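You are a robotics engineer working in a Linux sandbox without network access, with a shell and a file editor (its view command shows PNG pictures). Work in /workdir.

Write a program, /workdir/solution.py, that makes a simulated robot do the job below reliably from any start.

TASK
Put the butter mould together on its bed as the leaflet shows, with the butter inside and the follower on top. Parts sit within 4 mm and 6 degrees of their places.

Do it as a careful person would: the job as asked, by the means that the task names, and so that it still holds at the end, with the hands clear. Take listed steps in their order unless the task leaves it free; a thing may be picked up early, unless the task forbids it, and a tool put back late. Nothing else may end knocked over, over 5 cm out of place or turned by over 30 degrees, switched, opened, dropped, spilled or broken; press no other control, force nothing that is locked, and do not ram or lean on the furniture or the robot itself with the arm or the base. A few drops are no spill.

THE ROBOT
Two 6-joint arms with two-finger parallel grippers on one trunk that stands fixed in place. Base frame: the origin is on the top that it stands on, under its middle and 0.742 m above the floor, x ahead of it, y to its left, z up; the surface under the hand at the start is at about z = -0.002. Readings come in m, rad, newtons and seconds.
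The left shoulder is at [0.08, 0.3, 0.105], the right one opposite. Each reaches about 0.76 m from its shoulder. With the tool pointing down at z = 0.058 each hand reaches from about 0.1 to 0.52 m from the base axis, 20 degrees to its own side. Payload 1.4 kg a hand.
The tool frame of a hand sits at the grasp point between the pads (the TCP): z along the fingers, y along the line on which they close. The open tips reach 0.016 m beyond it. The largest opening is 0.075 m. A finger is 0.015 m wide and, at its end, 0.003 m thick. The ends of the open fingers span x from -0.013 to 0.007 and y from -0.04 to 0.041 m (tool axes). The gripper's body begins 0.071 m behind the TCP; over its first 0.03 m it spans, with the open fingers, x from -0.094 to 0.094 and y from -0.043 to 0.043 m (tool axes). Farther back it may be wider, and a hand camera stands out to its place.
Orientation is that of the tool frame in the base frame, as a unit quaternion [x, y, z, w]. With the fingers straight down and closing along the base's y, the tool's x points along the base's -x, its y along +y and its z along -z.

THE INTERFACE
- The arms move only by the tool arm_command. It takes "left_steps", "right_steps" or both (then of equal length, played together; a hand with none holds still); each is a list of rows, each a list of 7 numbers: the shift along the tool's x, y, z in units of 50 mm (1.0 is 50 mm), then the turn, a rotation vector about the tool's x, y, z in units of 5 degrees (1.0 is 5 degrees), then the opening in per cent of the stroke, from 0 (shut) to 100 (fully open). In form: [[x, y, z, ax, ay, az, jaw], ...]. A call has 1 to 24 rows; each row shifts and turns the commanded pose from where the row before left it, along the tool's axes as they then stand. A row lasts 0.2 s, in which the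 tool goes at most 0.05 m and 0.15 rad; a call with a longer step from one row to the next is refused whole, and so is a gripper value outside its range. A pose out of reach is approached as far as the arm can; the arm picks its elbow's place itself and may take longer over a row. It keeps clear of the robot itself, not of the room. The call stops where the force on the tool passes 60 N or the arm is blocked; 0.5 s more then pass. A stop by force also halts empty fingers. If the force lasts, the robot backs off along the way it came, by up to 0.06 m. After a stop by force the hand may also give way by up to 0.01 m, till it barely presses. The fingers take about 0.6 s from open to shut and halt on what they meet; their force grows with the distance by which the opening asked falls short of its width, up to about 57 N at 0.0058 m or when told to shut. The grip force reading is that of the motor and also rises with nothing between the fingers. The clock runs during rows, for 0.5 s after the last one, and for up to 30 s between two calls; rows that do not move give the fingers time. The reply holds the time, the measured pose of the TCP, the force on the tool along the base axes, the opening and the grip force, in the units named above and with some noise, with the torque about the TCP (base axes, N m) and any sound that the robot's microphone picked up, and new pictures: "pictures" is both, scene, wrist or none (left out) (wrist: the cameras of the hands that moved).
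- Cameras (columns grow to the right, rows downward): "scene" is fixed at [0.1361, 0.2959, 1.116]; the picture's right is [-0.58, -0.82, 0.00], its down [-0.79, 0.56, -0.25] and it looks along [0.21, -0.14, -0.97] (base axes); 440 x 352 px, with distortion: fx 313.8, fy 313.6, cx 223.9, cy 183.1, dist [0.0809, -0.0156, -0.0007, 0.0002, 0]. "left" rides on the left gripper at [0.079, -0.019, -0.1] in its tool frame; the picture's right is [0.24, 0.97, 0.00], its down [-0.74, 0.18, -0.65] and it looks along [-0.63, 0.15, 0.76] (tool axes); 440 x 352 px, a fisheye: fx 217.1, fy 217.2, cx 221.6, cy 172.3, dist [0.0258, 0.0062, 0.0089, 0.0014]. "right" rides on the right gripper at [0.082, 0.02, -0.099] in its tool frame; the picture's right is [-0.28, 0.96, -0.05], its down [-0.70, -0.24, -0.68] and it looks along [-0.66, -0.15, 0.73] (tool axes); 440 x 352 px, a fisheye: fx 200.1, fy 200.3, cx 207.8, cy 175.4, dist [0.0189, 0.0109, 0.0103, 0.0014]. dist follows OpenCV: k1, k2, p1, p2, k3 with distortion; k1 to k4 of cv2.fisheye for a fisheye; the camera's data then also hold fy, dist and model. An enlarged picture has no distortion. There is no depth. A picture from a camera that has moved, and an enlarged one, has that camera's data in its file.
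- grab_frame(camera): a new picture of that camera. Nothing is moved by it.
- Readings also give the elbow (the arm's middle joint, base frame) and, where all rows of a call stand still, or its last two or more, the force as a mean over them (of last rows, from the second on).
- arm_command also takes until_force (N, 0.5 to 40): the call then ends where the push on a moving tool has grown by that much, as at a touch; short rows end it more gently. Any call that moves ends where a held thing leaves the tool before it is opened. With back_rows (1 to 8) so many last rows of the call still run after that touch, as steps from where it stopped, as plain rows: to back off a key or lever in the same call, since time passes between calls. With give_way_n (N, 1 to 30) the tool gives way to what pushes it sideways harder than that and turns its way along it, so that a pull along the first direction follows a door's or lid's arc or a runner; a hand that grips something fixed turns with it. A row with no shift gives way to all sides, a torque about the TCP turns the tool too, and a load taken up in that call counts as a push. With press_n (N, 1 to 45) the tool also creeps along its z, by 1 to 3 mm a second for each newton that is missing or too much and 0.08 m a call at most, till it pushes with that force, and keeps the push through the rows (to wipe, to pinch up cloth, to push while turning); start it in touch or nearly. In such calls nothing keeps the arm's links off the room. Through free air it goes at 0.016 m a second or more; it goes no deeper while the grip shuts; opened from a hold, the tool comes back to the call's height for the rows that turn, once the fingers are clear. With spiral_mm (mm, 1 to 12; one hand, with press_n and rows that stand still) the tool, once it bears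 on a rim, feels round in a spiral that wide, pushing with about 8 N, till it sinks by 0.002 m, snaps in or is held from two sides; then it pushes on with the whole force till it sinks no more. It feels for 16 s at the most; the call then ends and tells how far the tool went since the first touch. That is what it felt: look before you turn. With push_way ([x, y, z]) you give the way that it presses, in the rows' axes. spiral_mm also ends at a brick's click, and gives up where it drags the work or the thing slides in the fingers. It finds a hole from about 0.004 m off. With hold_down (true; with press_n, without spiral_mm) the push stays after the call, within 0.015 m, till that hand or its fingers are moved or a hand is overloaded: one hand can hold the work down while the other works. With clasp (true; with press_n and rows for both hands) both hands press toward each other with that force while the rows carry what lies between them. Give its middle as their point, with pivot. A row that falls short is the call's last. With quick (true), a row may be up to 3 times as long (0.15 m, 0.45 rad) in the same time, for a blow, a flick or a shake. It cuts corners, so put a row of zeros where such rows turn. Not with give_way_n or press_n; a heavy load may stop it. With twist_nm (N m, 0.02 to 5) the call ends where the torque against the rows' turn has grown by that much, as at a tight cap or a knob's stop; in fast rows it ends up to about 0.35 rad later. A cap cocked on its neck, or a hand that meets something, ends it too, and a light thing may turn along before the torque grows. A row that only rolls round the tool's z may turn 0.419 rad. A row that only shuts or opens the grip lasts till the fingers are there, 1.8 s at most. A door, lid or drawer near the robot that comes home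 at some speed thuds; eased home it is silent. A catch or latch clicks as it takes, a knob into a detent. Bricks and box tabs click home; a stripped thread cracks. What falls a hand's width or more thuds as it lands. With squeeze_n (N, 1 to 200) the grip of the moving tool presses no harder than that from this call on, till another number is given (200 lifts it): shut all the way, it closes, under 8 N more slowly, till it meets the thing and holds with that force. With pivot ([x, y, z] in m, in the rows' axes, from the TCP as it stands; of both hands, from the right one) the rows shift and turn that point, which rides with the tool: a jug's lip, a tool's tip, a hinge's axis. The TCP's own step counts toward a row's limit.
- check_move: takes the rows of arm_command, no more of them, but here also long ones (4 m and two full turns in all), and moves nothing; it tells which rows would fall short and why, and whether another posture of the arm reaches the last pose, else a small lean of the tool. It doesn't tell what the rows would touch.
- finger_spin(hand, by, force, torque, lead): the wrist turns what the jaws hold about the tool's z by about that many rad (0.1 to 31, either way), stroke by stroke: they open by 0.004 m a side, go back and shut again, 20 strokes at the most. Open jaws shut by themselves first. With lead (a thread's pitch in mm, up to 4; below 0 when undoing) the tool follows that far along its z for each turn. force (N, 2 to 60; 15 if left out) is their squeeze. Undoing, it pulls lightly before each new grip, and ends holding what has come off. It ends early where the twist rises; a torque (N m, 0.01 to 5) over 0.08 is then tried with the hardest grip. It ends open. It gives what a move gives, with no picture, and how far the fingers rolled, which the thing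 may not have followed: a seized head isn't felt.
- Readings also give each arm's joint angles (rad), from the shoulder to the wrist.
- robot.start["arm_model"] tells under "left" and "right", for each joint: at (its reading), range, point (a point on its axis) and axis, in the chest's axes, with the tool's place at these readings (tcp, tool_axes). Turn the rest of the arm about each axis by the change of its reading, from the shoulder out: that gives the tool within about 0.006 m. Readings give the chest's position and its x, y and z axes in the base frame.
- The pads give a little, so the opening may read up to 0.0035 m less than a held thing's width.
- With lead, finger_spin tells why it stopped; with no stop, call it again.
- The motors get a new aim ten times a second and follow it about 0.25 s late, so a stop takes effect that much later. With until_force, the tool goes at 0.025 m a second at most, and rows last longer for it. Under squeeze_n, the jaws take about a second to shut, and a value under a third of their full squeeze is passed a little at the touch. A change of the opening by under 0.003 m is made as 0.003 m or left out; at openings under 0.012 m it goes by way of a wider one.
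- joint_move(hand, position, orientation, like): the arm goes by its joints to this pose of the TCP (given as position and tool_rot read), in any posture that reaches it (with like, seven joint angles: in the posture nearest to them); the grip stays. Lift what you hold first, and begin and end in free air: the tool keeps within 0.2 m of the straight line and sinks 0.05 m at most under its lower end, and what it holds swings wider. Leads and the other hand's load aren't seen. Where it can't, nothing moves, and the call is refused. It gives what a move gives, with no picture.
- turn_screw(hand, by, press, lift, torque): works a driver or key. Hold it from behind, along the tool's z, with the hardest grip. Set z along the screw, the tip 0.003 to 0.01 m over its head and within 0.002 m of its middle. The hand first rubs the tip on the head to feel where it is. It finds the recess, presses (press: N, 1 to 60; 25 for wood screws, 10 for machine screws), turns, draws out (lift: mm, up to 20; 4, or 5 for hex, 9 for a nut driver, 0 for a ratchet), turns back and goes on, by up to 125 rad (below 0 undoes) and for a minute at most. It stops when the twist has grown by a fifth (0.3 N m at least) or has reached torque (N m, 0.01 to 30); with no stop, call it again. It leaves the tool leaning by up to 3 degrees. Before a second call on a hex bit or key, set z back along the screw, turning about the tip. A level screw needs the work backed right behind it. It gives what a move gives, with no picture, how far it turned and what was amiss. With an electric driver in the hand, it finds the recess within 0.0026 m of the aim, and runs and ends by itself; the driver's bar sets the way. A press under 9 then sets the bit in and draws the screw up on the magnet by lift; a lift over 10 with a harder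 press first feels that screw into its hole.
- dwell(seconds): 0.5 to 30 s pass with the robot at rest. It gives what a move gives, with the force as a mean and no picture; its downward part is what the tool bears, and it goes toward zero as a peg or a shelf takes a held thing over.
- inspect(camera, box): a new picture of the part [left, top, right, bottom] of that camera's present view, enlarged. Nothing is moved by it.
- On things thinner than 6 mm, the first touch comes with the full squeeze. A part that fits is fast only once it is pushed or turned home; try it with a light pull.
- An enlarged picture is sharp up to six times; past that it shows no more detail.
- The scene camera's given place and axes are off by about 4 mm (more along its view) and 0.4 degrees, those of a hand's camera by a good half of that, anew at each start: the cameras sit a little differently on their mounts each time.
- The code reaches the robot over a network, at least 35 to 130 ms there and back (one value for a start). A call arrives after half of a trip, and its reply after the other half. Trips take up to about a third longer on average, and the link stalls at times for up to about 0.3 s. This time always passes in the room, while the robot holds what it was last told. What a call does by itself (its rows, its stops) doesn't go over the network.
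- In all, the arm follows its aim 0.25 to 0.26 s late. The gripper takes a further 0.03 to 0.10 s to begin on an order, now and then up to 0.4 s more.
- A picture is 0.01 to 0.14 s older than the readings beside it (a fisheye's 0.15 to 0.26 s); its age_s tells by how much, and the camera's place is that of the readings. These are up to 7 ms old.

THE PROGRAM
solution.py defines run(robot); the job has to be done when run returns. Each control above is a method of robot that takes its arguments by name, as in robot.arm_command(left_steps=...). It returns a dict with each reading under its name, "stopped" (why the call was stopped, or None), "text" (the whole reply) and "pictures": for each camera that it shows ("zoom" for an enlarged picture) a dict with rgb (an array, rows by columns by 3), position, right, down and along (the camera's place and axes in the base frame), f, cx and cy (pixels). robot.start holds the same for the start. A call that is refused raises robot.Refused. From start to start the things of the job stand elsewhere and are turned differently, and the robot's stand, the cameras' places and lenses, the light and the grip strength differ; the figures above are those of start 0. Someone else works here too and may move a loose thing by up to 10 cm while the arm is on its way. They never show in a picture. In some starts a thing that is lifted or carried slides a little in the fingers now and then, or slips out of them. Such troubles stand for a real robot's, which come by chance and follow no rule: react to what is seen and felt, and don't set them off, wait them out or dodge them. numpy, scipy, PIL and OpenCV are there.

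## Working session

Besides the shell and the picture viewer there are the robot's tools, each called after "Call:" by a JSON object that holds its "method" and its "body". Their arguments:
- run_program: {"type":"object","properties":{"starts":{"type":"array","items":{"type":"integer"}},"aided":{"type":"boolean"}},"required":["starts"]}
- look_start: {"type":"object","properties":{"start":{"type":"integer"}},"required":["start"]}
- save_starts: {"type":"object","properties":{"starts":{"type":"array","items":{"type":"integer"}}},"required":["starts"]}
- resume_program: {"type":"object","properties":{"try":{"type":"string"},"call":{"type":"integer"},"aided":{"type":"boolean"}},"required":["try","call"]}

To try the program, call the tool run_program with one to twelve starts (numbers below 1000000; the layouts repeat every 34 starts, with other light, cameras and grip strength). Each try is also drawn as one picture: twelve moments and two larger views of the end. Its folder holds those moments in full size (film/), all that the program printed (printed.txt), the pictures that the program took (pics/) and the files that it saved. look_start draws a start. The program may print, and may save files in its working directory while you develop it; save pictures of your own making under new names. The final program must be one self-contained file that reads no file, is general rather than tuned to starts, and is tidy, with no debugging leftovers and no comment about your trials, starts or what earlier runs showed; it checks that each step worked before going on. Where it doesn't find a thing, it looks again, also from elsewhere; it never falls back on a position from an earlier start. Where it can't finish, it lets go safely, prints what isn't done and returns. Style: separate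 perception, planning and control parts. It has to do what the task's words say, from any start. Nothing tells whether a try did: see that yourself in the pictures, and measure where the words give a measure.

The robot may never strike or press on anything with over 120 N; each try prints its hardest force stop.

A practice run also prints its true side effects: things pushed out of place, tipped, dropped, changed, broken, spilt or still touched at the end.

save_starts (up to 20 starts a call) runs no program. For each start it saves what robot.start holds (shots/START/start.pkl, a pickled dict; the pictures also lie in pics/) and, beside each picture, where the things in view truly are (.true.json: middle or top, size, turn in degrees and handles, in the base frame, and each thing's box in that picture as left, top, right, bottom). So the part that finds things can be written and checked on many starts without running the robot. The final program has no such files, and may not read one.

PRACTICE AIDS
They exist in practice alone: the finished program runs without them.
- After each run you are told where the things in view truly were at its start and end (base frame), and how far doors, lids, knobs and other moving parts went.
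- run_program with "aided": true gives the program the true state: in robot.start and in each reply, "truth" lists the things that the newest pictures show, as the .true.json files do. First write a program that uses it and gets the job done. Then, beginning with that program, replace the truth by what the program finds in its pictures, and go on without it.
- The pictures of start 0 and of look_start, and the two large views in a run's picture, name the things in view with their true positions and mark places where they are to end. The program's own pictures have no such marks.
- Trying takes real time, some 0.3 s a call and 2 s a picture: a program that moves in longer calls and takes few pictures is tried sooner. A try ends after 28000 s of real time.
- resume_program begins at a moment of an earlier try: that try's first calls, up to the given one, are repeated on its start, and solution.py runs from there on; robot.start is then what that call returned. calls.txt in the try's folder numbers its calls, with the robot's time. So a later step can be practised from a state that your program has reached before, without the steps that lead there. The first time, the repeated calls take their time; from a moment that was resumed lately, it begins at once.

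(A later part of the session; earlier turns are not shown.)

```bash
cd /workdir && cat src/g_room.py src/i_control.py
```

```text
# ======================================================================================
# Planning
# ======================================================================================

WIDEST = 0.075


def shortfall(value, wanted):
    return (np.maximum(wanted - value, 0) / wanted) ** 2


class Room:
    """What one arm has to keep off: table, things, the robot itself, and what lies beyond the work."""

    HEED = 0.04
    BERTHS = dict(robot=0.003, leaflet=0.01)

    def __init__(self, scene, limb, part=None, neighbour=None):
        self.limb, self.level = limb, scene.level
        self.bodies = [body for body in scene.bodies + scene.cameras.stand if body is not part]
        self.neighbour = neighbour
        work = np.concatenate([apply(body.world, body.shape.corners) for body in scene.bodies if body.kind != "leaflet"]
                              + [[other.kin.foot + (x, 0, 0) for x in (-0.05, 0.08)] for other in scene.cameras.limbs.values()])
        self.fence = ConvexHull(work[:, :2]).equations
        self.back = scene.bed.local[:3, 1], (work @ scene.bed.local[:3, 1]).max()
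        usual = np.array([0, 0.3, 1.7, 1.0, 0, 0])
        self.offsets = limb.kin.solve(limb.reading_for(limb.kin.forward(usual))) - usual

    def balls(self, q, opening, cargo=None):
        """Centres and radii of the balls that cover arm, hand and the points of a cargo, for many postures."""
        hand = self.limb.figure.hand_balls(opening)
        if cargo is not None:
            hand = np.vstack([hand, np.pad(cargo, ((0, 0), (0, 1)))])
        tools = self.limb.kin.forward(q)
        centres, radii = self.limb.figure.arm_balls(q)
        centres = np.concatenate([centres, hand[:, :3] @ tools[:, :3, :3].transpose(0, 2, 1) + tools[:, None, :3, 3]], 1)
        return np.float32(centres), np.float32(np.append(radii, hand[:, 3]))

    def outside(self, points):
        return (points[..., :2] @ self.fence[:, :2].T + self.fence[:, 2]).max(-1)

    def clearance(self, q, opening, cargo=None):
        """For each posture the narrowest gap to anything, and a cost for reaching out beyond the work."""
        centres, radii = self.balls(q, opening, cargo)
        big = np.flatnonzero(radii > 0.013)
        hand = np.append(big[big >= 10], np.arange(10, len(radii), 6))
        own = (norm(centres[:, hand, None] - centres[:, None, :6]) - radii[hand, None] - radii[:6]).min((1, 2))
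        gaps = np.minimum(centres[..., 2] - radii - self.level + 0.004, self.HEED)
        for body in self.bodies:
            blocks = body.shape.blocks
            bounds = apply(body.world, list(itertools.product(*zip(blocks[..., 0].min(0), blocks[..., 1].max(0)))))
            berth, near = self.BERTHS.get(body.kind, 0), np.arange(len(radii)) > 0
            for axis in range(3):
                near = near & (np.abs(centres[..., axis] - bounds[:, axis].mean()) < np.ptp(bounds[:, axis]) / 2 + radii + berth + gaps)
            found = gaps_to(blocks, np.float32(apply(inverse(body.world), centres[near])))
            gaps[near] = np.minimum(gaps[near], found - np.broadcast_to(radii, near.shape)[near] - berth)
        gap = np.minimum(gaps.min(1), own + 0.01)
        if self.neighbour:
            mine = np.append(np.arange(10), hand)
            apart = cdist(centres[:, mine].reshape(-1, 3), self.neighbour[0]) - self.neighbour[1]
            gap = np.minimum(gap, (apart.min(1).reshape(len(q), -1) - radii[mine]).min(1) - 0.015)
        centres, radii = centres[:, big], radii[big]
        out = np.minimum(self.outside(centres) + radii - 0.08, 0.27 + radii - centres[..., 2])
        out = np.maximum(out, 2 * (centres @ self.back[0] + radii - self.back[1] - 0.11))
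        return gap, (np.maximum(out.max(1), 0) / 0.05) ** 2

    def margin(self, q):
        """The angle left before a joint's limit, or before the wrist or the elbow goes slack."""
        q = q + self.offsets
        return np.minimum(self.limb.kin.margin(q), np.minimum(1.4 - np.abs(q[..., 4]), (q[..., 2] - 0.4) / 3))

    def bulk(self, q, opening, cargo=None):
        """The room that this arm takes in the given postures, for its neighbour to keep off."""
        centres, radii = self.balls(np.array(q), opening, cargo)
        some = (radii > 0.013) | (np.arange(len(radii)) % 5 == 0)
        return centres[:, some].reshape(-1, 3), np.tile(np.maximum(radii[some], 0.015), len(q))

    def path(self, goal, opening, cargo=None):
        """Postures along a short and free way to the goal, bred from bent versions of the straight one."""
        start, random = self.limb.posture, np.random.default_rng(0)
        levers = np.array([0.35, 0.35, 0.3, 0.22, 0.17, 0.08])

        def postures(bends, count):
            share = (1 - np.cos(np.linspace(0, np.pi, count)))[:, None] / 2
            weights = 4 * share * (1 - share) * np.hstack([(1 - share) ** 3 * 2.5, 4 * share * (1 - share), share ** 3 * 2.5])
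            return start + share * (goal - start) + weights @ bends

        def judge(bends, count):
            q = postures(bends, count)
            gap, out = (values.reshape(len(q), -1) for values in self.clearance(q.reshape(-1, 6), opening, cargo))
            steps = norm(np.gradient(q, axis=1) * levers)
            ease = np.minimum(gap[:, [0, -1]].min(1, keepdims=True) - 0.002, 0.004)
            faults = np.maximum(ease - gap, 0) + 0.2 * np.maximum(min(self.margin(q[0, [0, -1]]).min() - 0.01, 0.03) - self.margin(q), 0)
            return (steps * (1 + 25 * shortfall(gap, self.HEED) + 3 * out) + 100 * faults).sum(1), faults.any(1)

        count = int(np.clip(norm((goal - start) * levers) / 0.018, 10, 32))
        bends = np.array([np.tile(np.array([0, -1, -0.6, 0.6, 0, 0]) * lift, (3, 1)) for lift in (0, 0.06, 0.12, 0.25, 0.4)])
        costs = judge(bends, count)[0]
        for width in (0.15, 0.1, 0.06, 0.03) + (0.5, 0.3, 0.2, 0.1, 0.05) * 4:
            best = np.argsort(costs)[:4]
            fresh = np.repeat(bends[best], 6, 0) + random.normal(size=(24, 3, 6)) * random.random((24, 1, 1)) * width * 0.35 / levers
            bends, costs = np.vstack([bends[best], fresh]), np.append(costs[best], judge(fresh, count)[0])
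            if width <= 0.05 and not judge(bends[[costs.argmin()]], 3 * count)[1][0]:
                return postures(bends[costs.argmin()], 60)
        raise Trouble("no free way for the %s arm" % self.limb.hand)

    def lookout(self, points, weights, near, keep_off=None, other_eye=None, inertia=0.15):
        """A free posture from which the hand's camera sees much of the points, and how well it sees each."""
        limb, low, high = self.limb, (-1.7, -0.35, 0.9, -0.2, -1.1, -1.9), (1.7, 1.0, 2.4, 1.45, 1.1, 1.9)
        q = np.vstack([limb.posture, np.random.default_rng(len(limb.calibration.seen)).uniform(low, high, (6000, 6))])
        tools = limb.kin.forward(q)
        cameras = tools @ limb.figure.mount
        local = (points - cameras[:, None, :3, 3]) @ cameras[:, :3, :3]
        aim, far = unit(local), norm(local)
        seen = (aim[..., 2] > 0.7) & (aim[..., 1] < -0.02) & (aim[..., 1] > -0.62)
        quality = seen * np.minimum(near / far, 1) ** 1.5 * np.clip((cameras[:, None, 2, 3] - points[:, 2]) / far / 0.6, 0, 1)
        worth = quality @ weights / weights.sum() - 0.02 * norm(q - q[0]) - 9 * (tools[:, 2, 3] < 0.14)
        worth[0] += inertia or -1
        blocked = keep_off or self.neighbour
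        rough = np.concatenate([limb.kin.chain(q)[0][:, 1:], tools[:, None, :3, 3], cameras[:, None, :3, 3]], 1)
        worth -= 9 * ((cdist(rough.reshape(-1, 3), blocked[0]) - blocked[1]).reshape(len(q), -1).min(1) < 0.08)
        best = np.argsort(-worth)[:250]
        neighbour, self.neighbour = self.neighbour, blocked
        gap, out = self.clearance(q[best], WIDEST)
        self.neighbour = neighbour
        worth[best] -= 20 * shortfall(gap, 0.035) + out
        best = best[np.argsort(-worth[best])[:16]]
        for i in best:
            eye = cameras[i, :3, 3]
            hidden = shaded(eye, points, *blocked) | (cast(self.bodies, eye, points - eye)[0] > 1.02)
            worth[i] -= (quality[i] * hidden) @ weights / weights.sum()
            quality[i] *= ~hidden
            if other_eye is not None:
                worth[i] -= 0.7 * shaded(other_eye, points, *self.bulk(q[[i]], WIDEST)) @ weights / weights.sum()
        choice = best[worth[best].argmax()]
        debug("lookout", limb.hand, choice, worth[choice], q[choice])
        return q[choice], quality[choice]


def shaded(eye, points, centres, radii):
    """Tells for each point whether one of the balls lies between it and the eye."""
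    along = np.clip(unit(points - eye) @ (centres - eye).T, 0, norm(points - eye)[:, None] - 0.03)
    return (norm(unit(points - eye)[:, None] * along[..., None] - (centres - eye)) < radii).any(1)


# ======================================================================================
# Control
# ======================================================================================

class Arm:
    """Moves one arm. The soft joints stop short of their aim, so the aim is set ahead by a lead."""

    ROW_UNITS = np.array([0.05] * 3 + [5 * DEG] * 3)
    MOST_LEAD = np.array([6 * MM, 6 * MM, 8 * MM] + [1.5 * DEG] * 3)

    def __init__(self, robot, limb, limbs):
        self.robot, self.limb, self.limbs, self.jaw = robot, limb, limbs, 100.0
        self.rebase()

    def rebase(self):
        """Counts from where the tool has come to rest in free air."""
        self.aim = self.target = self.limb.stance.read
        self.lead = np.zeros(6)

    def play(self, aims, **options):
        aims = np.array([self.aim, *aims])
        rows = [[*map(float, step), self.jaw] for step in twist_between(aims[:-1], aims[1:]).round(9) / self.ROW_UNITS]
        self.aim = aims[-1]
        for first in range(0, len(rows), 24):
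            try:
                reply = self.robot.arm_command(**{self.limb.hand + "_steps": rows[first:first + 24]}, **options)
            except self.robot.Refused as refusal:
                self.rebase()
                raise Trouble(str(refusal))
            for limb in self.limbs.values():
                limb.update(reply)
            self.force = np.array(reply[self.limb.hand + "_wrist_force"])
            if reply["stopped"]:
                self.rebase()
                raise Trouble(reply["stopped"])

    def sweep(self, postures, pace=1.0):
        """Runs through joint readings, with a soft start and end."""
        kin = self.limb.kin
        poses = kin.forward(np.clip(postures, kin.LOW, kin.HIGH))
        poses[0] = self.limb.stance.read
        steps = twist_between(poses[:-1], poses[1:])
        clock = np.append(0, np.cumsum(np.maximum(norm(steps[:, :3]) / 0.04, norm(steps[:, 3:]) / 0.14) + 1e-9)) / pace
        count = int(clock[-1]) + 3
        speeds = np.minimum(np.minimum(np.arange(count) + 1, count - np.arange(count)), 3)
        places = np.interp(np.cumsum(speeds) / speeds.sum() * clock[-1], clock, np.arange(len(poses))) - 1e-9
        self.rebase()
        self.play([blend(poses[int(at)], poses[int(at) + 1], at % 1) for at in places] + [poses[-1]])
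        self.rebase()

    def visit(self, postures):
        """Goes straight from one joint reading to the next."""
        stops = [self.limb.kin.solve(self.limb.stance.read)] + postures
        self.sweep(np.concatenate([np.linspace(a, b, 30) for a, b in zip(stops, stops[1:])]))

    def travel(self, path, pace=1.0):
        """Follows a planned path of true postures."""
        limb, kin = self.limb, self.limb.kin
        ends = kin.solve(np.array([limb.stance.read, limb.reading_for(kin.forward(path[-1]))])) - path[[0, -1]]
        self.sweep(path + np.linspace(*ends, len(path)), pace)

    def miss(self):
        """From the reading to the target, along and about the world's axes."""
        read = self.limb.stance.read
        return np.append(self.target[:3, 3] - read[:3, 3], rotvec(self.target @ inverse(read)))

    def steer(self, target, tries, within, speed=0.008):
        self.target = target
        for _ in range(tries):
            aim = pose(turn(*self.lead[3:])[:3, :3] @ target[:3, :3], target[:3, 3] + self.lead[:3])
            step = twist_between(self.aim, aim)
            count = int(max(norm(step[:3]) / speed, norm(step[3:]) / speed / 8)) + 1
            self.play([blend(self.aim, aim, (k + 1) / count) for k in range(count)] + [aim])
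            miss = self.miss()
            if max(norm(miss[:3]), 0.12 * norm(miss[3:])) < within:
                break
            self.lead = np.clip(self.lead + miss, -self.MOST_LEAD, self.MOST_LEAD)

    def glide(self, tool, within=np.inf):
        """Goes straight to a true pose through free air."""
        self.rebase()
        self.steer(self.limb.reading_for(tool), 6, within, 0.012)
        debug("glide", md(self.miss()), md(self.lead), self.force)

    def ease(self, tool, stride=0.008):
        """Leads the tool to a true pose through light touches; False where something stops it."""
        start, goal = self.target, self.limb.reading_for(tool)
        way = goal[:3, 3] - start[:3, 3]
        count = int(norm(way) / stride) + 1
        for k in range(1, count + 1):
            self.steer(blend(start, goal, k / count), 3 if k == count else 1, 1.0 * MM, 0.005)
            debug("ease", k, count, md(self.miss()), md(self.lead), self.force)
            if norm(self.miss()[:3]) > 5.5 * MM and not self.wiggle():
                return False
        return True

    def wiggle(self):
        """Rocks the tool while it goes on pushing; True if that has freed it."""
        way, aim = unit(self.miss()[:3]), self.aim
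        rocks = []
        for k in range(14):
            size = np.sin(np.pi * (k + 1) / 14)
            aside, about = (np.sin(k * rate + np.arange(3) * 2.1) * size for rate in (1.1, 0.75))
            rocks.append(shift(*np.cross(way, aside) * 6 * MM) @ aim @ turn(*about * 1.5 * DEG))
        self.play(rocks)
        debug("wiggle", md(self.miss()), self.force)
        return norm(self.miss()[:3]) < 4 * MM

    def relax(self):
        """Takes the push off whatever the tool touches."""
        self.lead = np.zeros(6)
        self.steer(self.limb.stance.read, 1, np.inf)

    def open(self, width):
        jaw = float(np.clip(100 * width / WIDEST, 0, 100))
        if abs(jaw - self.jaw) > 1:
            self.jaw = jaw
            self.play([self.aim])

    def shut(self, squeeze):
        self.jaw = 0.0
        self.play([self.aim] * 3, squeeze_n=squeeze)
        for _ in range(4):
            before = self.limb.stance.opening
            self.play([self.aim])
            if before - self.limb.stance.opening < MM:
                break
        debug("shut", self.limb.stance.opening / MM, REC.last[self.limb.hand + "_finger_force"])
```

```bash
cd /workdir && cat src/h_route.py
```

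```text
APPROACH = 0.05         # from how far back along the fingers a hand comes in
FINGER_GAP = 0.004      # the least room between an open finger and the part
PAD = shift(0.001, 0, -0.008)


def grips(kit, kind, figure, awkward=False):
    """Ways to hold a part: tool poses in its frame, the widths between the pads, and costs.

    Each fan of grips is given by the middle of the pads, the closing axis, the width along that, the usual
    direction of the fingers, the degrees that they may swing either way about the axis, and a cost.
    The awkward ones are for parts that lie far off, hemmed in or overturned.
    """
    x, y, z = np.eye(3)
    knob = [np.array([np.sin(a), np.cos(a), 0]) for a in np.arange(6) * np.pi / 6]
    fans = {
        "side": [((along, 0, 44), y, 16, -z, 70, abs(along) / 80) for along in (0, -25, 25)],
        "end": [((along, 0, 41), y, 12, -z, 60, abs(along) / 60) for along in (0, -8, 8)],
        "bar": [((-1, 0, 12), y, 26, -z, 60, 0), ((-5, 0, 14), y, 26, -z, 60, 0.2), ((36, 0, 10), y, 18, -z, 50, 0.8),
                ((0, 0, 23), x, 24, -z, 60, 0.8)],
        "pin": [((0, 0, 0), y, 18, -z, 120, 0)],
        "butter": [((0, 0, height), y, 53, -z, 40, cost) for height, cost in ((36, 0), (40, 0.1), (43, 0.4))],
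        "follower": [((0, 0, 45), axis, 30, -z, 60, 0) for axis in knob],
        "block": [((along, 0, 0), axis, width, -x, 130, along / 50) for along in (0, 20) for axis, width in ((y, 44), (z, 32))],
    }[kind] + awkward * {
        "side": [((along, 0, 48), y, 16, -z, 70, 1.5) for along in (-55, 55)] + [((along, 0, 33), z, 66, y, 170, 1) for along in (-40, 40)],
        "end": [((along, 0, 43), y, 12, -z, 70, 1) for along in (-18, 18)] + [((12, 0, 29), z, 58, y, 170, 1)],
        "bar": [((along, 0, 10), y, 18, -z, 60, 1.2) for along in (60, 85)] + [((0, 0, 11), y, 26, z, 60, 1), ((0, 0, 12), z, 24, y, 170, 1)],
        "pin": [((0, 0, -22), z, 60, x, 0, 2), ((0, 0, -24), y, 7, x, 40, 2)],
        "butter": [((along, 0, 28), y, 53, -z, 70, 0.8 + along / 10) for along in (0, 10, 20)] + [((20, 0, 23), z, 46, y, 170, 1.5)],
        "follower": [((0, 0, 45), axis, 30, -z, 120, 1) for axis in knob] + [((0, 0, 9), y, 55.8, z, 170, 1.5)],
    }.get(kind, [])
    if awkward and kind in ("side", "end", "butter"):       # a shallow pinch, askew to the faces, reaches farthest
        width, top = np.ptp(kit.shapes[kind].blocks[0, 1:], axis=1) / kit.mm
        for skew in np.array([-19, -10, 10, 19] + [-27, 27] * (kind == "side")) * DEG:
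            depth, tilted = 12 if kind == "butter" else 9, turn(x=skew)[:3, :3]
            middle = (top - depth - width / 2 * np.tan(abs(skew))) * z + 8 * tilted[:, 2]
            fans.append((middle, tilted[:, 1], width / np.cos(skew) + depth * np.sin(abs(skew)), -tilted[:, 2], 40, 1.5 + 18 * skew ** 2))
    found = []
    for middle, axis, width, usual, swing, cost in fans:
        balls = figure.hand_balls(width * kit.mm + 0.014)
        for degrees, flip in itertools.product(range(-swing, swing + 1, 5 if kind == "pin" else 10), (1, -1)):
            along, closing = apply(turn(*axis * degrees * DEG), usual), flip * axis
            grip = pose(np.column_stack([np.cross(closing, along), closing, along]), np.multiply(middle, kit.mm)) @ PAD
            grip = grip @ shift(z=-0.002 if kind == "pin" else -0.003 * (axis is z))
            gaps = gaps_to(kit.shapes[kind].blocks, apply(grip, balls[:, :3])) - balls[:, 3]
            twin = flip < 0 and kind == "pin" and axis is y
            if not twin and width * kit.mm < WIDEST - 0.003 and (gaps > np.where(balls[:, 2] < -0.07, 0.004, -0.004)).all():
                found.append((grip, width * kit.mm, cost))
    return found


def pokes(part, point, way, figure):
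    """Ways to push a part with shut fingers near a point of it, in the form that grips() gives."""
    balls, found, level = figure.hand_balls(0.0), [], pose(part.local[:3, :3].T, point)
    for tilt, side, roll in itertools.product((0, 15, 30, 45, 58), range(0, 360, 30), range(0, 360, 45)):
        tool = level @ turn(z=side * DEG) @ turn(y=np.pi - tilt * DEG) @ turn(z=(roll - side) * DEG) @ shift(-0.002, 0, -0.013)
        for back in np.arange(0, 0.012, 0.0005) if tilt or not side else ():
            poke = shift(*(-back * way)) @ tool
            gaps = gaps_to(part.shape.blocks, apply(poke, balls[:, :3])) - balls[:, 3]
            if gaps.min() > 0:
                found += [(poke, 0.0, 100 * back)] * bool(balls[gaps < 0.004, 2].min(initial=0) > -0.03)
                break
    return found


class Spot:
    """A place for a part. The track leads from a pose in free air to the one at which it is let go."""

    def __init__(self, track, cost=0.0):
        self.track, self.cost = np.array(track), cost


def from_above(where, cost=0.0):
    return Spot([shift(z=0.04) @ where, shift(z=0.008) @ where, where], cost)


def corner_first(kit, half, depth, short, roll, pitch, sx, sy):
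    """Into a tight recess: one corner dips in, finds the recess's corner, and the part is righted."""
    corner = kit.at(sx * half[0], sy * half[1])
    steps = [(-3, -3.2, depth + 18, 1, 1), (-3, -3.2, depth + 4, 1, 1), (-3, -3.2, depth - 2.3, 1, 1), (1.5, -3.2, depth - 2.3, 1, 1),
             (1.5, -3.2, depth - 2.6, 1, 0), (0.5, 1.5, depth - 4.5, 1, 0), (0, 0.7, depth - 7, 0, 0), (0, 0.4, short, 0, 0)]
    return [corner @ kit.at(sx * x, sy * y, z) @ turn(-sy * roll * a * DEG, sx * pitch * b * DEG) @ inverse(corner)
            for x, y, z, a, b in steps]


def ways_in(kit, kind, seat, start=130):
    """The spots by which a part can go into its seat; a bar may start fewer mm out, if it is part way in."""
    if kind in ("side", "end", "follower"):
        sizes = dict(side=((105, 8), 8, 0, 12, 1.5), end=((34.2, 6), 58, 1, 14, 4), follower=((50.4, 27.9), 12, 2, 4, 2.5))[kind]
        ways = [(corner_first(kit, *sizes, sx, sy), 0.3 * (kind == "side" and sy > 0)) for sx in (-1, 1) for sy in (-1, 1)]
    elif kind == "bar":
        mouth = kit.at(20, 0, 7)
        ways = [([mouth @ turn(y=slope * share * DEG) @ inverse(mouth) @ kit.at(-min(out, start), 0, 1.2)
                  for out, share in ((130, 1), (120, 1), (95, 1), (max(short, 48), 0), (short, 0))], cost + slope / 8)
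                for short, cost in ((0, 0), (16, 0.8), (30, 1.0), (62, 5))
                for slope in ((0, 5) if start > 120 else (0,)) if short < max(start - 15, 1)]
    elif kind == "pin":
        mouth = kit.at(z=-14)
        ways = [([mouth @ turn(x=-1.5 * DEG * (out > 0)) @ inverse(mouth) @ kit.at(z=out) for out in (64, 49, 34, short)], cost)
                for short, cost in ((0, 0), (10, 0.3), (20, 0.7), (28, 1.2))]
    else:
        ways = [([kit.at(z=out) for out in (76, 63, 50, short)], (short - 20) / 15) for short in (20, 24, 28, 32, 36)]
    return [Spot(seat @ np.array(track), cost) for track, cost in ways]


class Leg:
    """One carry or push: the arm, its grip in the part's frame, the width of that, and where the part goes."""

    def __init__(self, part, limb, grip, width, spot, cost):
        self.part, self.limb, self.grip, self.width, self.spot, self.cost = part, limb, grip, width, spot, cost

    def postures(self, track):
        tools = track[[0, -1, -1]] @ self.grip
        tools[-1] = tools[-1] @ shift(z=-APPROACH)
        return list(self.limb.kin.solve(tools))


class Router:
    """Finds the best way to bring a part to one of some spots, setting it down on the way if need be."""

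    LEG_COST, UNCHECKED = 2.5, 0.25

    def __init__(self, scene, part, ways, whim=0):
        """A whim above zero shuffles the costs, so that a route that has failed is not taken again."""
        self.scene, self.part, self.limbs = scene, part, list(scene.cameras.limbs.values())
        self.random, self.whim = np.random.default_rng(whim), min(whim, 3) / 2
        self.rooms = [Room(scene, limb, part) for limb in self.limbs]
        self.holder = next((limb for limb in self.limbs if limb.held is part), None)
        if self.holder:
            ways.append((inverse(part.local), self.holder.stance.opening, np.inf))
        self.grips, self.widths, self.grip_costs = (np.array(column) for column in zip(*ways))
        self.grip_costs = self.grip_costs + self.whim * self.random.random(len(ways))
        self.turns = scene.kit.symmetries(part.kind) if self.widths.any() else np.eye(4)[None]

    def costs(self, track, exact):
        """For each arm, like turn of the part and grip, the cost of leading the part along the track."""
        tools = track[:, None, None] @ self.turns[:, None] @ self.grips
        out = np.full((2,) + tools.shape[1:3], np.inf)
        usable = np.nonzero(tools[-1, :, :, 2, 2] < -0.3)
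        tools = np.concatenate([tools[:, usable[0], usable[1]], tools[-1:, usable[0], usable[1]] @ shift(z=-APPROACH)])
        for room, costs in zip(self.rooms, out):
            q = room.limb.kin.solve(tools)
            margin = room.margin(q).min(0)
            cost = 1.5 * shortfall(margin, 0.25) + 0.7 * np.arccos(np.minimum(-tools[-1, :, 2, 2], 1)) ** 2
            cost[(margin < (0.0 if self.holder else 0.04)) | (np.ptp(q, axis=0).max(1, initial=0) > 1.3)] = np.inf
            for width in np.unique(self.widths) if exact else ():
                some = np.flatnonzero(np.isfinite(cost) & (self.widths[usable[1]] == width))
                if len(some):
                    cost[some] += self.crowding(room, q[:, some], width)
            costs[usable] = cost
        return out

    @staticmethod
    def crowding(room, q, width):
        shut = room.clearance(q[:-2:2].reshape(-1, 6), width)[0].reshape(-1, q.shape[1])
        gap, out = (values.reshape(2, -1) for values in room.clearance(q[-2:].reshape(-1, 6), min(width + 2 * FINGER_GAP, WIDEST)))
        close, loose = np.minimum(shut.min(0), gap[0]), np.minimum(shut[0], gap[1])
        cost = 3 * shortfall(close, 0.007) + 1.5 * shortfall(loose, 0.016) + out.max(0)
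        return np.where((close > -0.005) & (loose > 0), cost, np.inf)

    def best(self, source, goals, rests=()):
        """The first leg of the cheapest route, or None; source is the track out of where the part lies."""
        first = np.full((2, len(self.turns), len(self.grips)), np.inf)
        if self.holder:
            first[self.limbs.index(self.holder), 0, -1] = 0
        else:
            first = self.costs(source, True) + self.grip_costs
        if not goals or np.isinf(first).all():
            return None
        leg = self.search(first, goals, [])
        if len(rests) and (not leg or leg.cost > first.min() + self.LEG_COST + 1):
            leg = self.search(first, goals, rest_spots(self.scene, self.part, rests, self.random)) or leg
        return leg

    def search(self, first, goals, rests):
        spots = [Spot(spot.track, spot.cost + self.whim * self.random.random()) for spot in goals + rests]
        checked = {}
        table = np.array([self.costs(spot.track, False).min(1).ravel() + spot.cost for spot in spots])
        table[len(goals):] += self.UNCHECKED
        for _ in range(150):
            route, cost = self.cheapest(first.min(1).ravel(), table, len(goals))
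            if not np.isfinite(cost):
                return None
            if all(i in checked for _, i in route):
                (arm, grip), i = divmod(route[0][0], len(self.grips)), route[0][1]
                taken, put = (self.turns[costs[arm, :, grip].argmin()] for costs in (first, checked[i]))
                spot = Spot(spots[i].track @ put @ inverse(taken))
                debug("route", self.part.kind, cost, len(spots), len(checked), [(*divmod(g, len(self.grips)), i) for g, i in route])
                return Leg(self.part, self.limbs[arm], taken @ self.grips[grip], self.widths[grip], spot, cost)
            for i in {i for _, i in route} - set(checked):
                checked[i] = self.costs(spots[i].track, True)
                table[i] = checked[i].min(1).ravel() + spots[i].cost + self.obstruction(spots[i])
        return None

    def obstruction(self, spot):
        """A cost for loose things in the part's own way."""
        points = np.concatenate([apply(where, dots(self.part.shape, 0.015)) for where in spot.track])
        loose = [body for body in self.rooms[0].bodies if norm((body.centre - self.scene.bed.centre)[:2]) > 0.115]
        return 3 * shortfall(gaps_between(loose, points).min(), 0.005)

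    def cheapest(self, holding, table, goals):
        """The cheapest chain of (arm and grip, spot) that ends on one of the first spots, and its cost."""
        chains, best = [[] for _ in holding], ([], np.inf)
        for _ in range(4):
            totals = holding + table
            holds, arrivals = totals.argmin(1), totals.min(1)
            goal = arrivals[:goals].argmin()
            if arrivals[goal] < best[1]:
                best = chains[holds[goal]] + [(holds[goal], goal)], arrivals[goal]
            if len(table) == goals:
                break
            onward = arrivals[goals:, None] + table[goals:] + np.tile(self.grip_costs, 2) + self.LEG_COST
            chains = [chains[holds[i]] + [(holds[i], i)] for i in onward.argmin(0) + goals]
            holding = onward.min(0)
        return best


def rest_spots(scene, part, rests, random):
    """Free places on the table, in many headings; all ways of resting but the first cost extra."""
    room, spots = Room(scene, scene.cameras.limbs["left"], part), []
    cells = scene.cells[::3, ::3].reshape(-1, 2)
    cells = random.permutation(np.pad(cells[room.outside(cells) < -0.02], ((0, 0), (0, 1)), constant_values=scene.level))
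    cells = cells[(gaps_between(room.bodies, cells) > 0.015) & scene.is_bare(cells)]
    for degrees, (rank, rest) in itertools.product(range(0, 360, 15), enumerate(rests)) if len(cells) else ():
        rest = turn(z=degrees * DEG) @ rest
        points = cells[:, None] + apply(rest, dots(part.shape))
        gap = gaps_between(room.bodies, points.reshape(-1, 3)).reshape(len(cells), -1).min(1)
        free = np.flatnonzero((gap > 0.012) & (scene.is_bare(points).mean(1) > 0.9) & (room.outside(points).max(1) < 0.02))
        spots += [from_above(shift(*cells[i]) @ rest, 2 * (rank > 0) + shortfall(gap[i], 0.04)) for i in np.roll(free, degrees)[:24]]
    return spots


class Mould:
    """Tells how far the parts, as they were last seen, are in their seats."""

    def __init__(self, scene):
        self.scene = scene

    def seats(self, kind):
        return [self.scene.bed.local @ seat for seat in self.scene.kit.seats().get(kind, [])]

    def offset(self, part, seat):
        """The shift of a part's middle from its seat, in the seat's axes, and the angle between them."""
        turns = inverse(seat) @ part.world @ self.scene.kit.symmetries(part.kind)
        return apply(inverse(seat), part.centre) - part.shape.centre, lean(turns[0]) if part.kind == "pin" else norm(rotvec(turns)).min()

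    def sits(self, part):
        play = (0.6, 0.6, 1) if part.kind == "butter" else 1
        return part.parent is None and any(norm(away * play) < 3.2 * MM and angle < 5 * DEG
                                           for away, angle in (self.offset(part, seat) for seat in self.seats(part.kind)))

    def entered(self, part):
        """The seat that a part is some way into and how far it is still out, or None and None."""
        way, depth = ((-1, 0, 0), 112) if part.kind == "bar" else (UP, dict(side=8, pin=42, follower=12).get(part.kind, 56))
        for seat in self.seats(part.kind):
            away, angle = self.offset(part, seat)
            if angle < 16 * DEG and -5 * MM < away @ way < depth * self.scene.kit.mm and norm(np.cross(away, way)) < 9 * MM:
                return seat, away @ way
        return None, None

    def free_seats(self, part):
        """The seats for a part that no other has entered."""
        taken = [self.entered(other)[0] for other in self.scene.of_kind(part.kind) if other is not part]
        return [seat for seat in self.seats(part.kind) if not any(np.array_equal(seat, other) for other in taken)]

    def ways_in(self, part):
        kit, (seat, out) = self.scene.kit, self.entered(part)
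        if part.kind == "bar" and seat is not None:
            return ways_in(kit, "bar", seat, out / kit.mm)
        return [spot for seat in self.free_seats(part) for spot in ways_in(kit, part.kind, seat)]

    def way_out(self, part):
        """The track by which a part comes free of where it is; a bar that is part way in stays there."""
        if part.kind == "pin" and abs(part.world[2, 2]) < 0.95:
            part.local = part.local @ turn(z=wrap(24 * np.arctan2(part.world[2, 1], part.world[2, 0])) / 24)
        seat, out = self.entered(part)
        if seat is None:
            return np.array([shift(z=0.035) @ part.world, part.world])
        rise = 0 if part.kind == "bar" else self.ways_in(part)[0].track[0, 2, 3] - seat[2, 3] - out
        return np.array([shift(z=rise) @ part.world, part.world])

    def undone(self):
        return [kind for kind in self.scene.kit.seats() if sum(map(self.sits, self.scene.of_kind(kind))) < len(self.seats(kind))]


class Planner:
    """Chooses the next carry or push."""

    DEAR = 8.0      # a route that costs more is worth improving by other means

    def __init__(self, scene):
        self.scene, self.mould, self.whim = scene, Mould(scene), 0
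        self.figure = scene.cameras.limbs["left"].figure

    def carry(self, part, goals, direct=False):
        """The first leg toward one of the goals; awkward grips are weighed only where the plain ones do badly."""
        kit, legs = self.scene.kit, []
        upright = abs(part.local[1, 2]) < 0.7 if part.parent else (part.local @ kit.symmetries(part.kind))[:, 2, 2].max() > 0.7
        rests = [] if direct else kit.rests(part.kind)[:1] + kit.stands(part.kind) * (not upright or self.whim > 2)
        for awkward in (False, True):
            router = Router(self.scene, part, grips(kit, part.kind, self.figure, awkward), self.whim)
            legs.append(router.best(self.mould.way_out(part), goals, rests))
            if legs[-1] and legs[-1].cost < self.DEAR - 1:
                break
        return self.cheapest(legs)

    @staticmethod
    def cheapest(legs):
        return min(filter(None, legs), key=lambda leg: leg.cost, default=None)

    def push(self, part, point, way, track):
        """A leg that pushes a part, at one of its points and along one of its axes, through the poses of a track."""
        track = np.array([part.local @ shift(*(-0.008 * way))] * 2 + list(track))
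        ways = pokes(part, point, way, self.figure)
        return Router(self.scene, part, ways, self.whim).best(track[:2], [Spot(track)]) if ways else None

    def push_home(self, part):
        seat, out = self.mould.entered(part)
        way = np.array([1.0, 0, 0]) if part.kind == "bar" else -UP * np.sign(part.local[2, 2])
        block = min(part.shape.blocks, key=lambda block: (way @ block).min())
        reach = out + (0 if part.kind in ("butter", "follower") else 2.5 * MM)
        track = [shift(*(seat[:3, 0] if part.kind == "bar" else -UP) * reach * share) @ part.local for share in (0.5, 1)]
        return self.push(part, block.mean(1) - way * np.ptp(block, axis=1) / 2, way, track)

    def free_spots(self, part, away_from=(), rest=None):
        """Places on the table for a thing, by default the same way up as it is now."""
        if rest is None:
            rest = pose(part.world[:3, :3])
            rest = shift(*-apply(rest, part.shape.centre)[:2], -apply(rest, part.shape.corners)[:, 2].min()) @ rest
        spots = rest_spots(self.scene, part, [rest], np.random.default_rng(self.whim))
        for spot, place in itertools.product(spots, away_from):
            spot.cost += 40 * shortfall(norm(spot.track[-1, :2, 3] - place[:2]), 0.2)
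        return spots

    def clearing(self, part, goals, cost):
        """A loose thing that is much in the way of a part's route, and spots for it; or None."""
        scene, mould = self.scene, self.mould
        places = [part.centre] + [apply(seat, (-0.09, 0, 0)) for seat in mould.seats("bar") if "bar" in mould.undone()]
        loose = [body for body in scene.bodies if body.kind in scene.LOOSE and body is not part and mould.entered(body)[0] is None]
        near = np.array([part.centre] + [goal.track[0, :3, 3] for goal in goals])
        for other in sorted(loose, key=lambda body: gaps_between([body], near).min())[:3]:
            scene.bodies.remove(other)
            leg = self.carry(part, goals) if gaps_between([other], near).min() < 0.13 else None
            scene.bodies.append(other)
            if leg and leg.cost + 4 < cost:
                spots = self.free_spots(other, places)
                first = self.carry(other, spots, True)
                if first and first.cost + leg.cost + 4 * (1 + (other.kind == "block")) < cost:
                    return first, spots
        return None

    def shove(self, part, cost):
        """A push along the table after which a part is much easier to pick up; or None."""
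        router, found = Router(self.scene, part, grips(self.scene.kit, part.kind, self.figure, True)), []
        room, points = router.rooms[0], dots(part.shape, 0.012)

        def pick_up(where):
            return (router.costs(np.array([shift(z=0.035) @ where, where]), True) + router.grip_costs).min()

        def crowded(track):
            return np.sum(np.maximum(0.002 - gaps_between(room.bodies, np.concatenate([apply(where, points) for where in track])), 0))

        worst = min(pick_up(part.local), cost) - 3
        inertia = 0.7 * (norm((apply(part.local, points) - part.centre)[:, :2]) ** 2).mean()
        ways = [way for way in np.vstack([np.eye(3), -np.eye(3)]) if abs(part.local[2, :3] @ way) < 0.5 and worst > 0]
        for block, way, aside, length in itertools.product(part.shape.blocks, ways, (0, -0.38, 0.38), (0.02, 0.045)):
            point = block.mean(1) + (aside * np.cross(part.local[2, :3], way) - way / 2) * np.ptp(block, axis=1)
            lever, force = apply(part.local, point) - part.centre, unit(part.local[:3, :3] @ way * (1, 1, 0))
            spin = np.cross(lever, force)[2] / inertia + 1e-3
            hub = shift(*(part.centre + np.cross(UP, force) / spin))
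            angle = length * spin / (1 + inertia * spin ** 2)
            track = [hub @ turn(z=angle * share) @ inverse(hub) @ part.local for share in (0.25, 0.5, 0.75, 1)]
            if abs(angle) < 0.8 and crowded(track) < 2 * crowded([part.local]) + 0.002 and pick_up(track[-1]) < worst:
                found.append((pick_up(track[-1]) + abs(angle), point, way, track))
        legs = []
        for after, point, way, track in sorted(found, key=lambda option: option[0])[:8]:
            leg = self.push(part, point, way, track)
            if leg and leg.cost + after < worst + 2:
                leg.cost += after
                legs.append(leg)
        return self.cheapest(legs)
```

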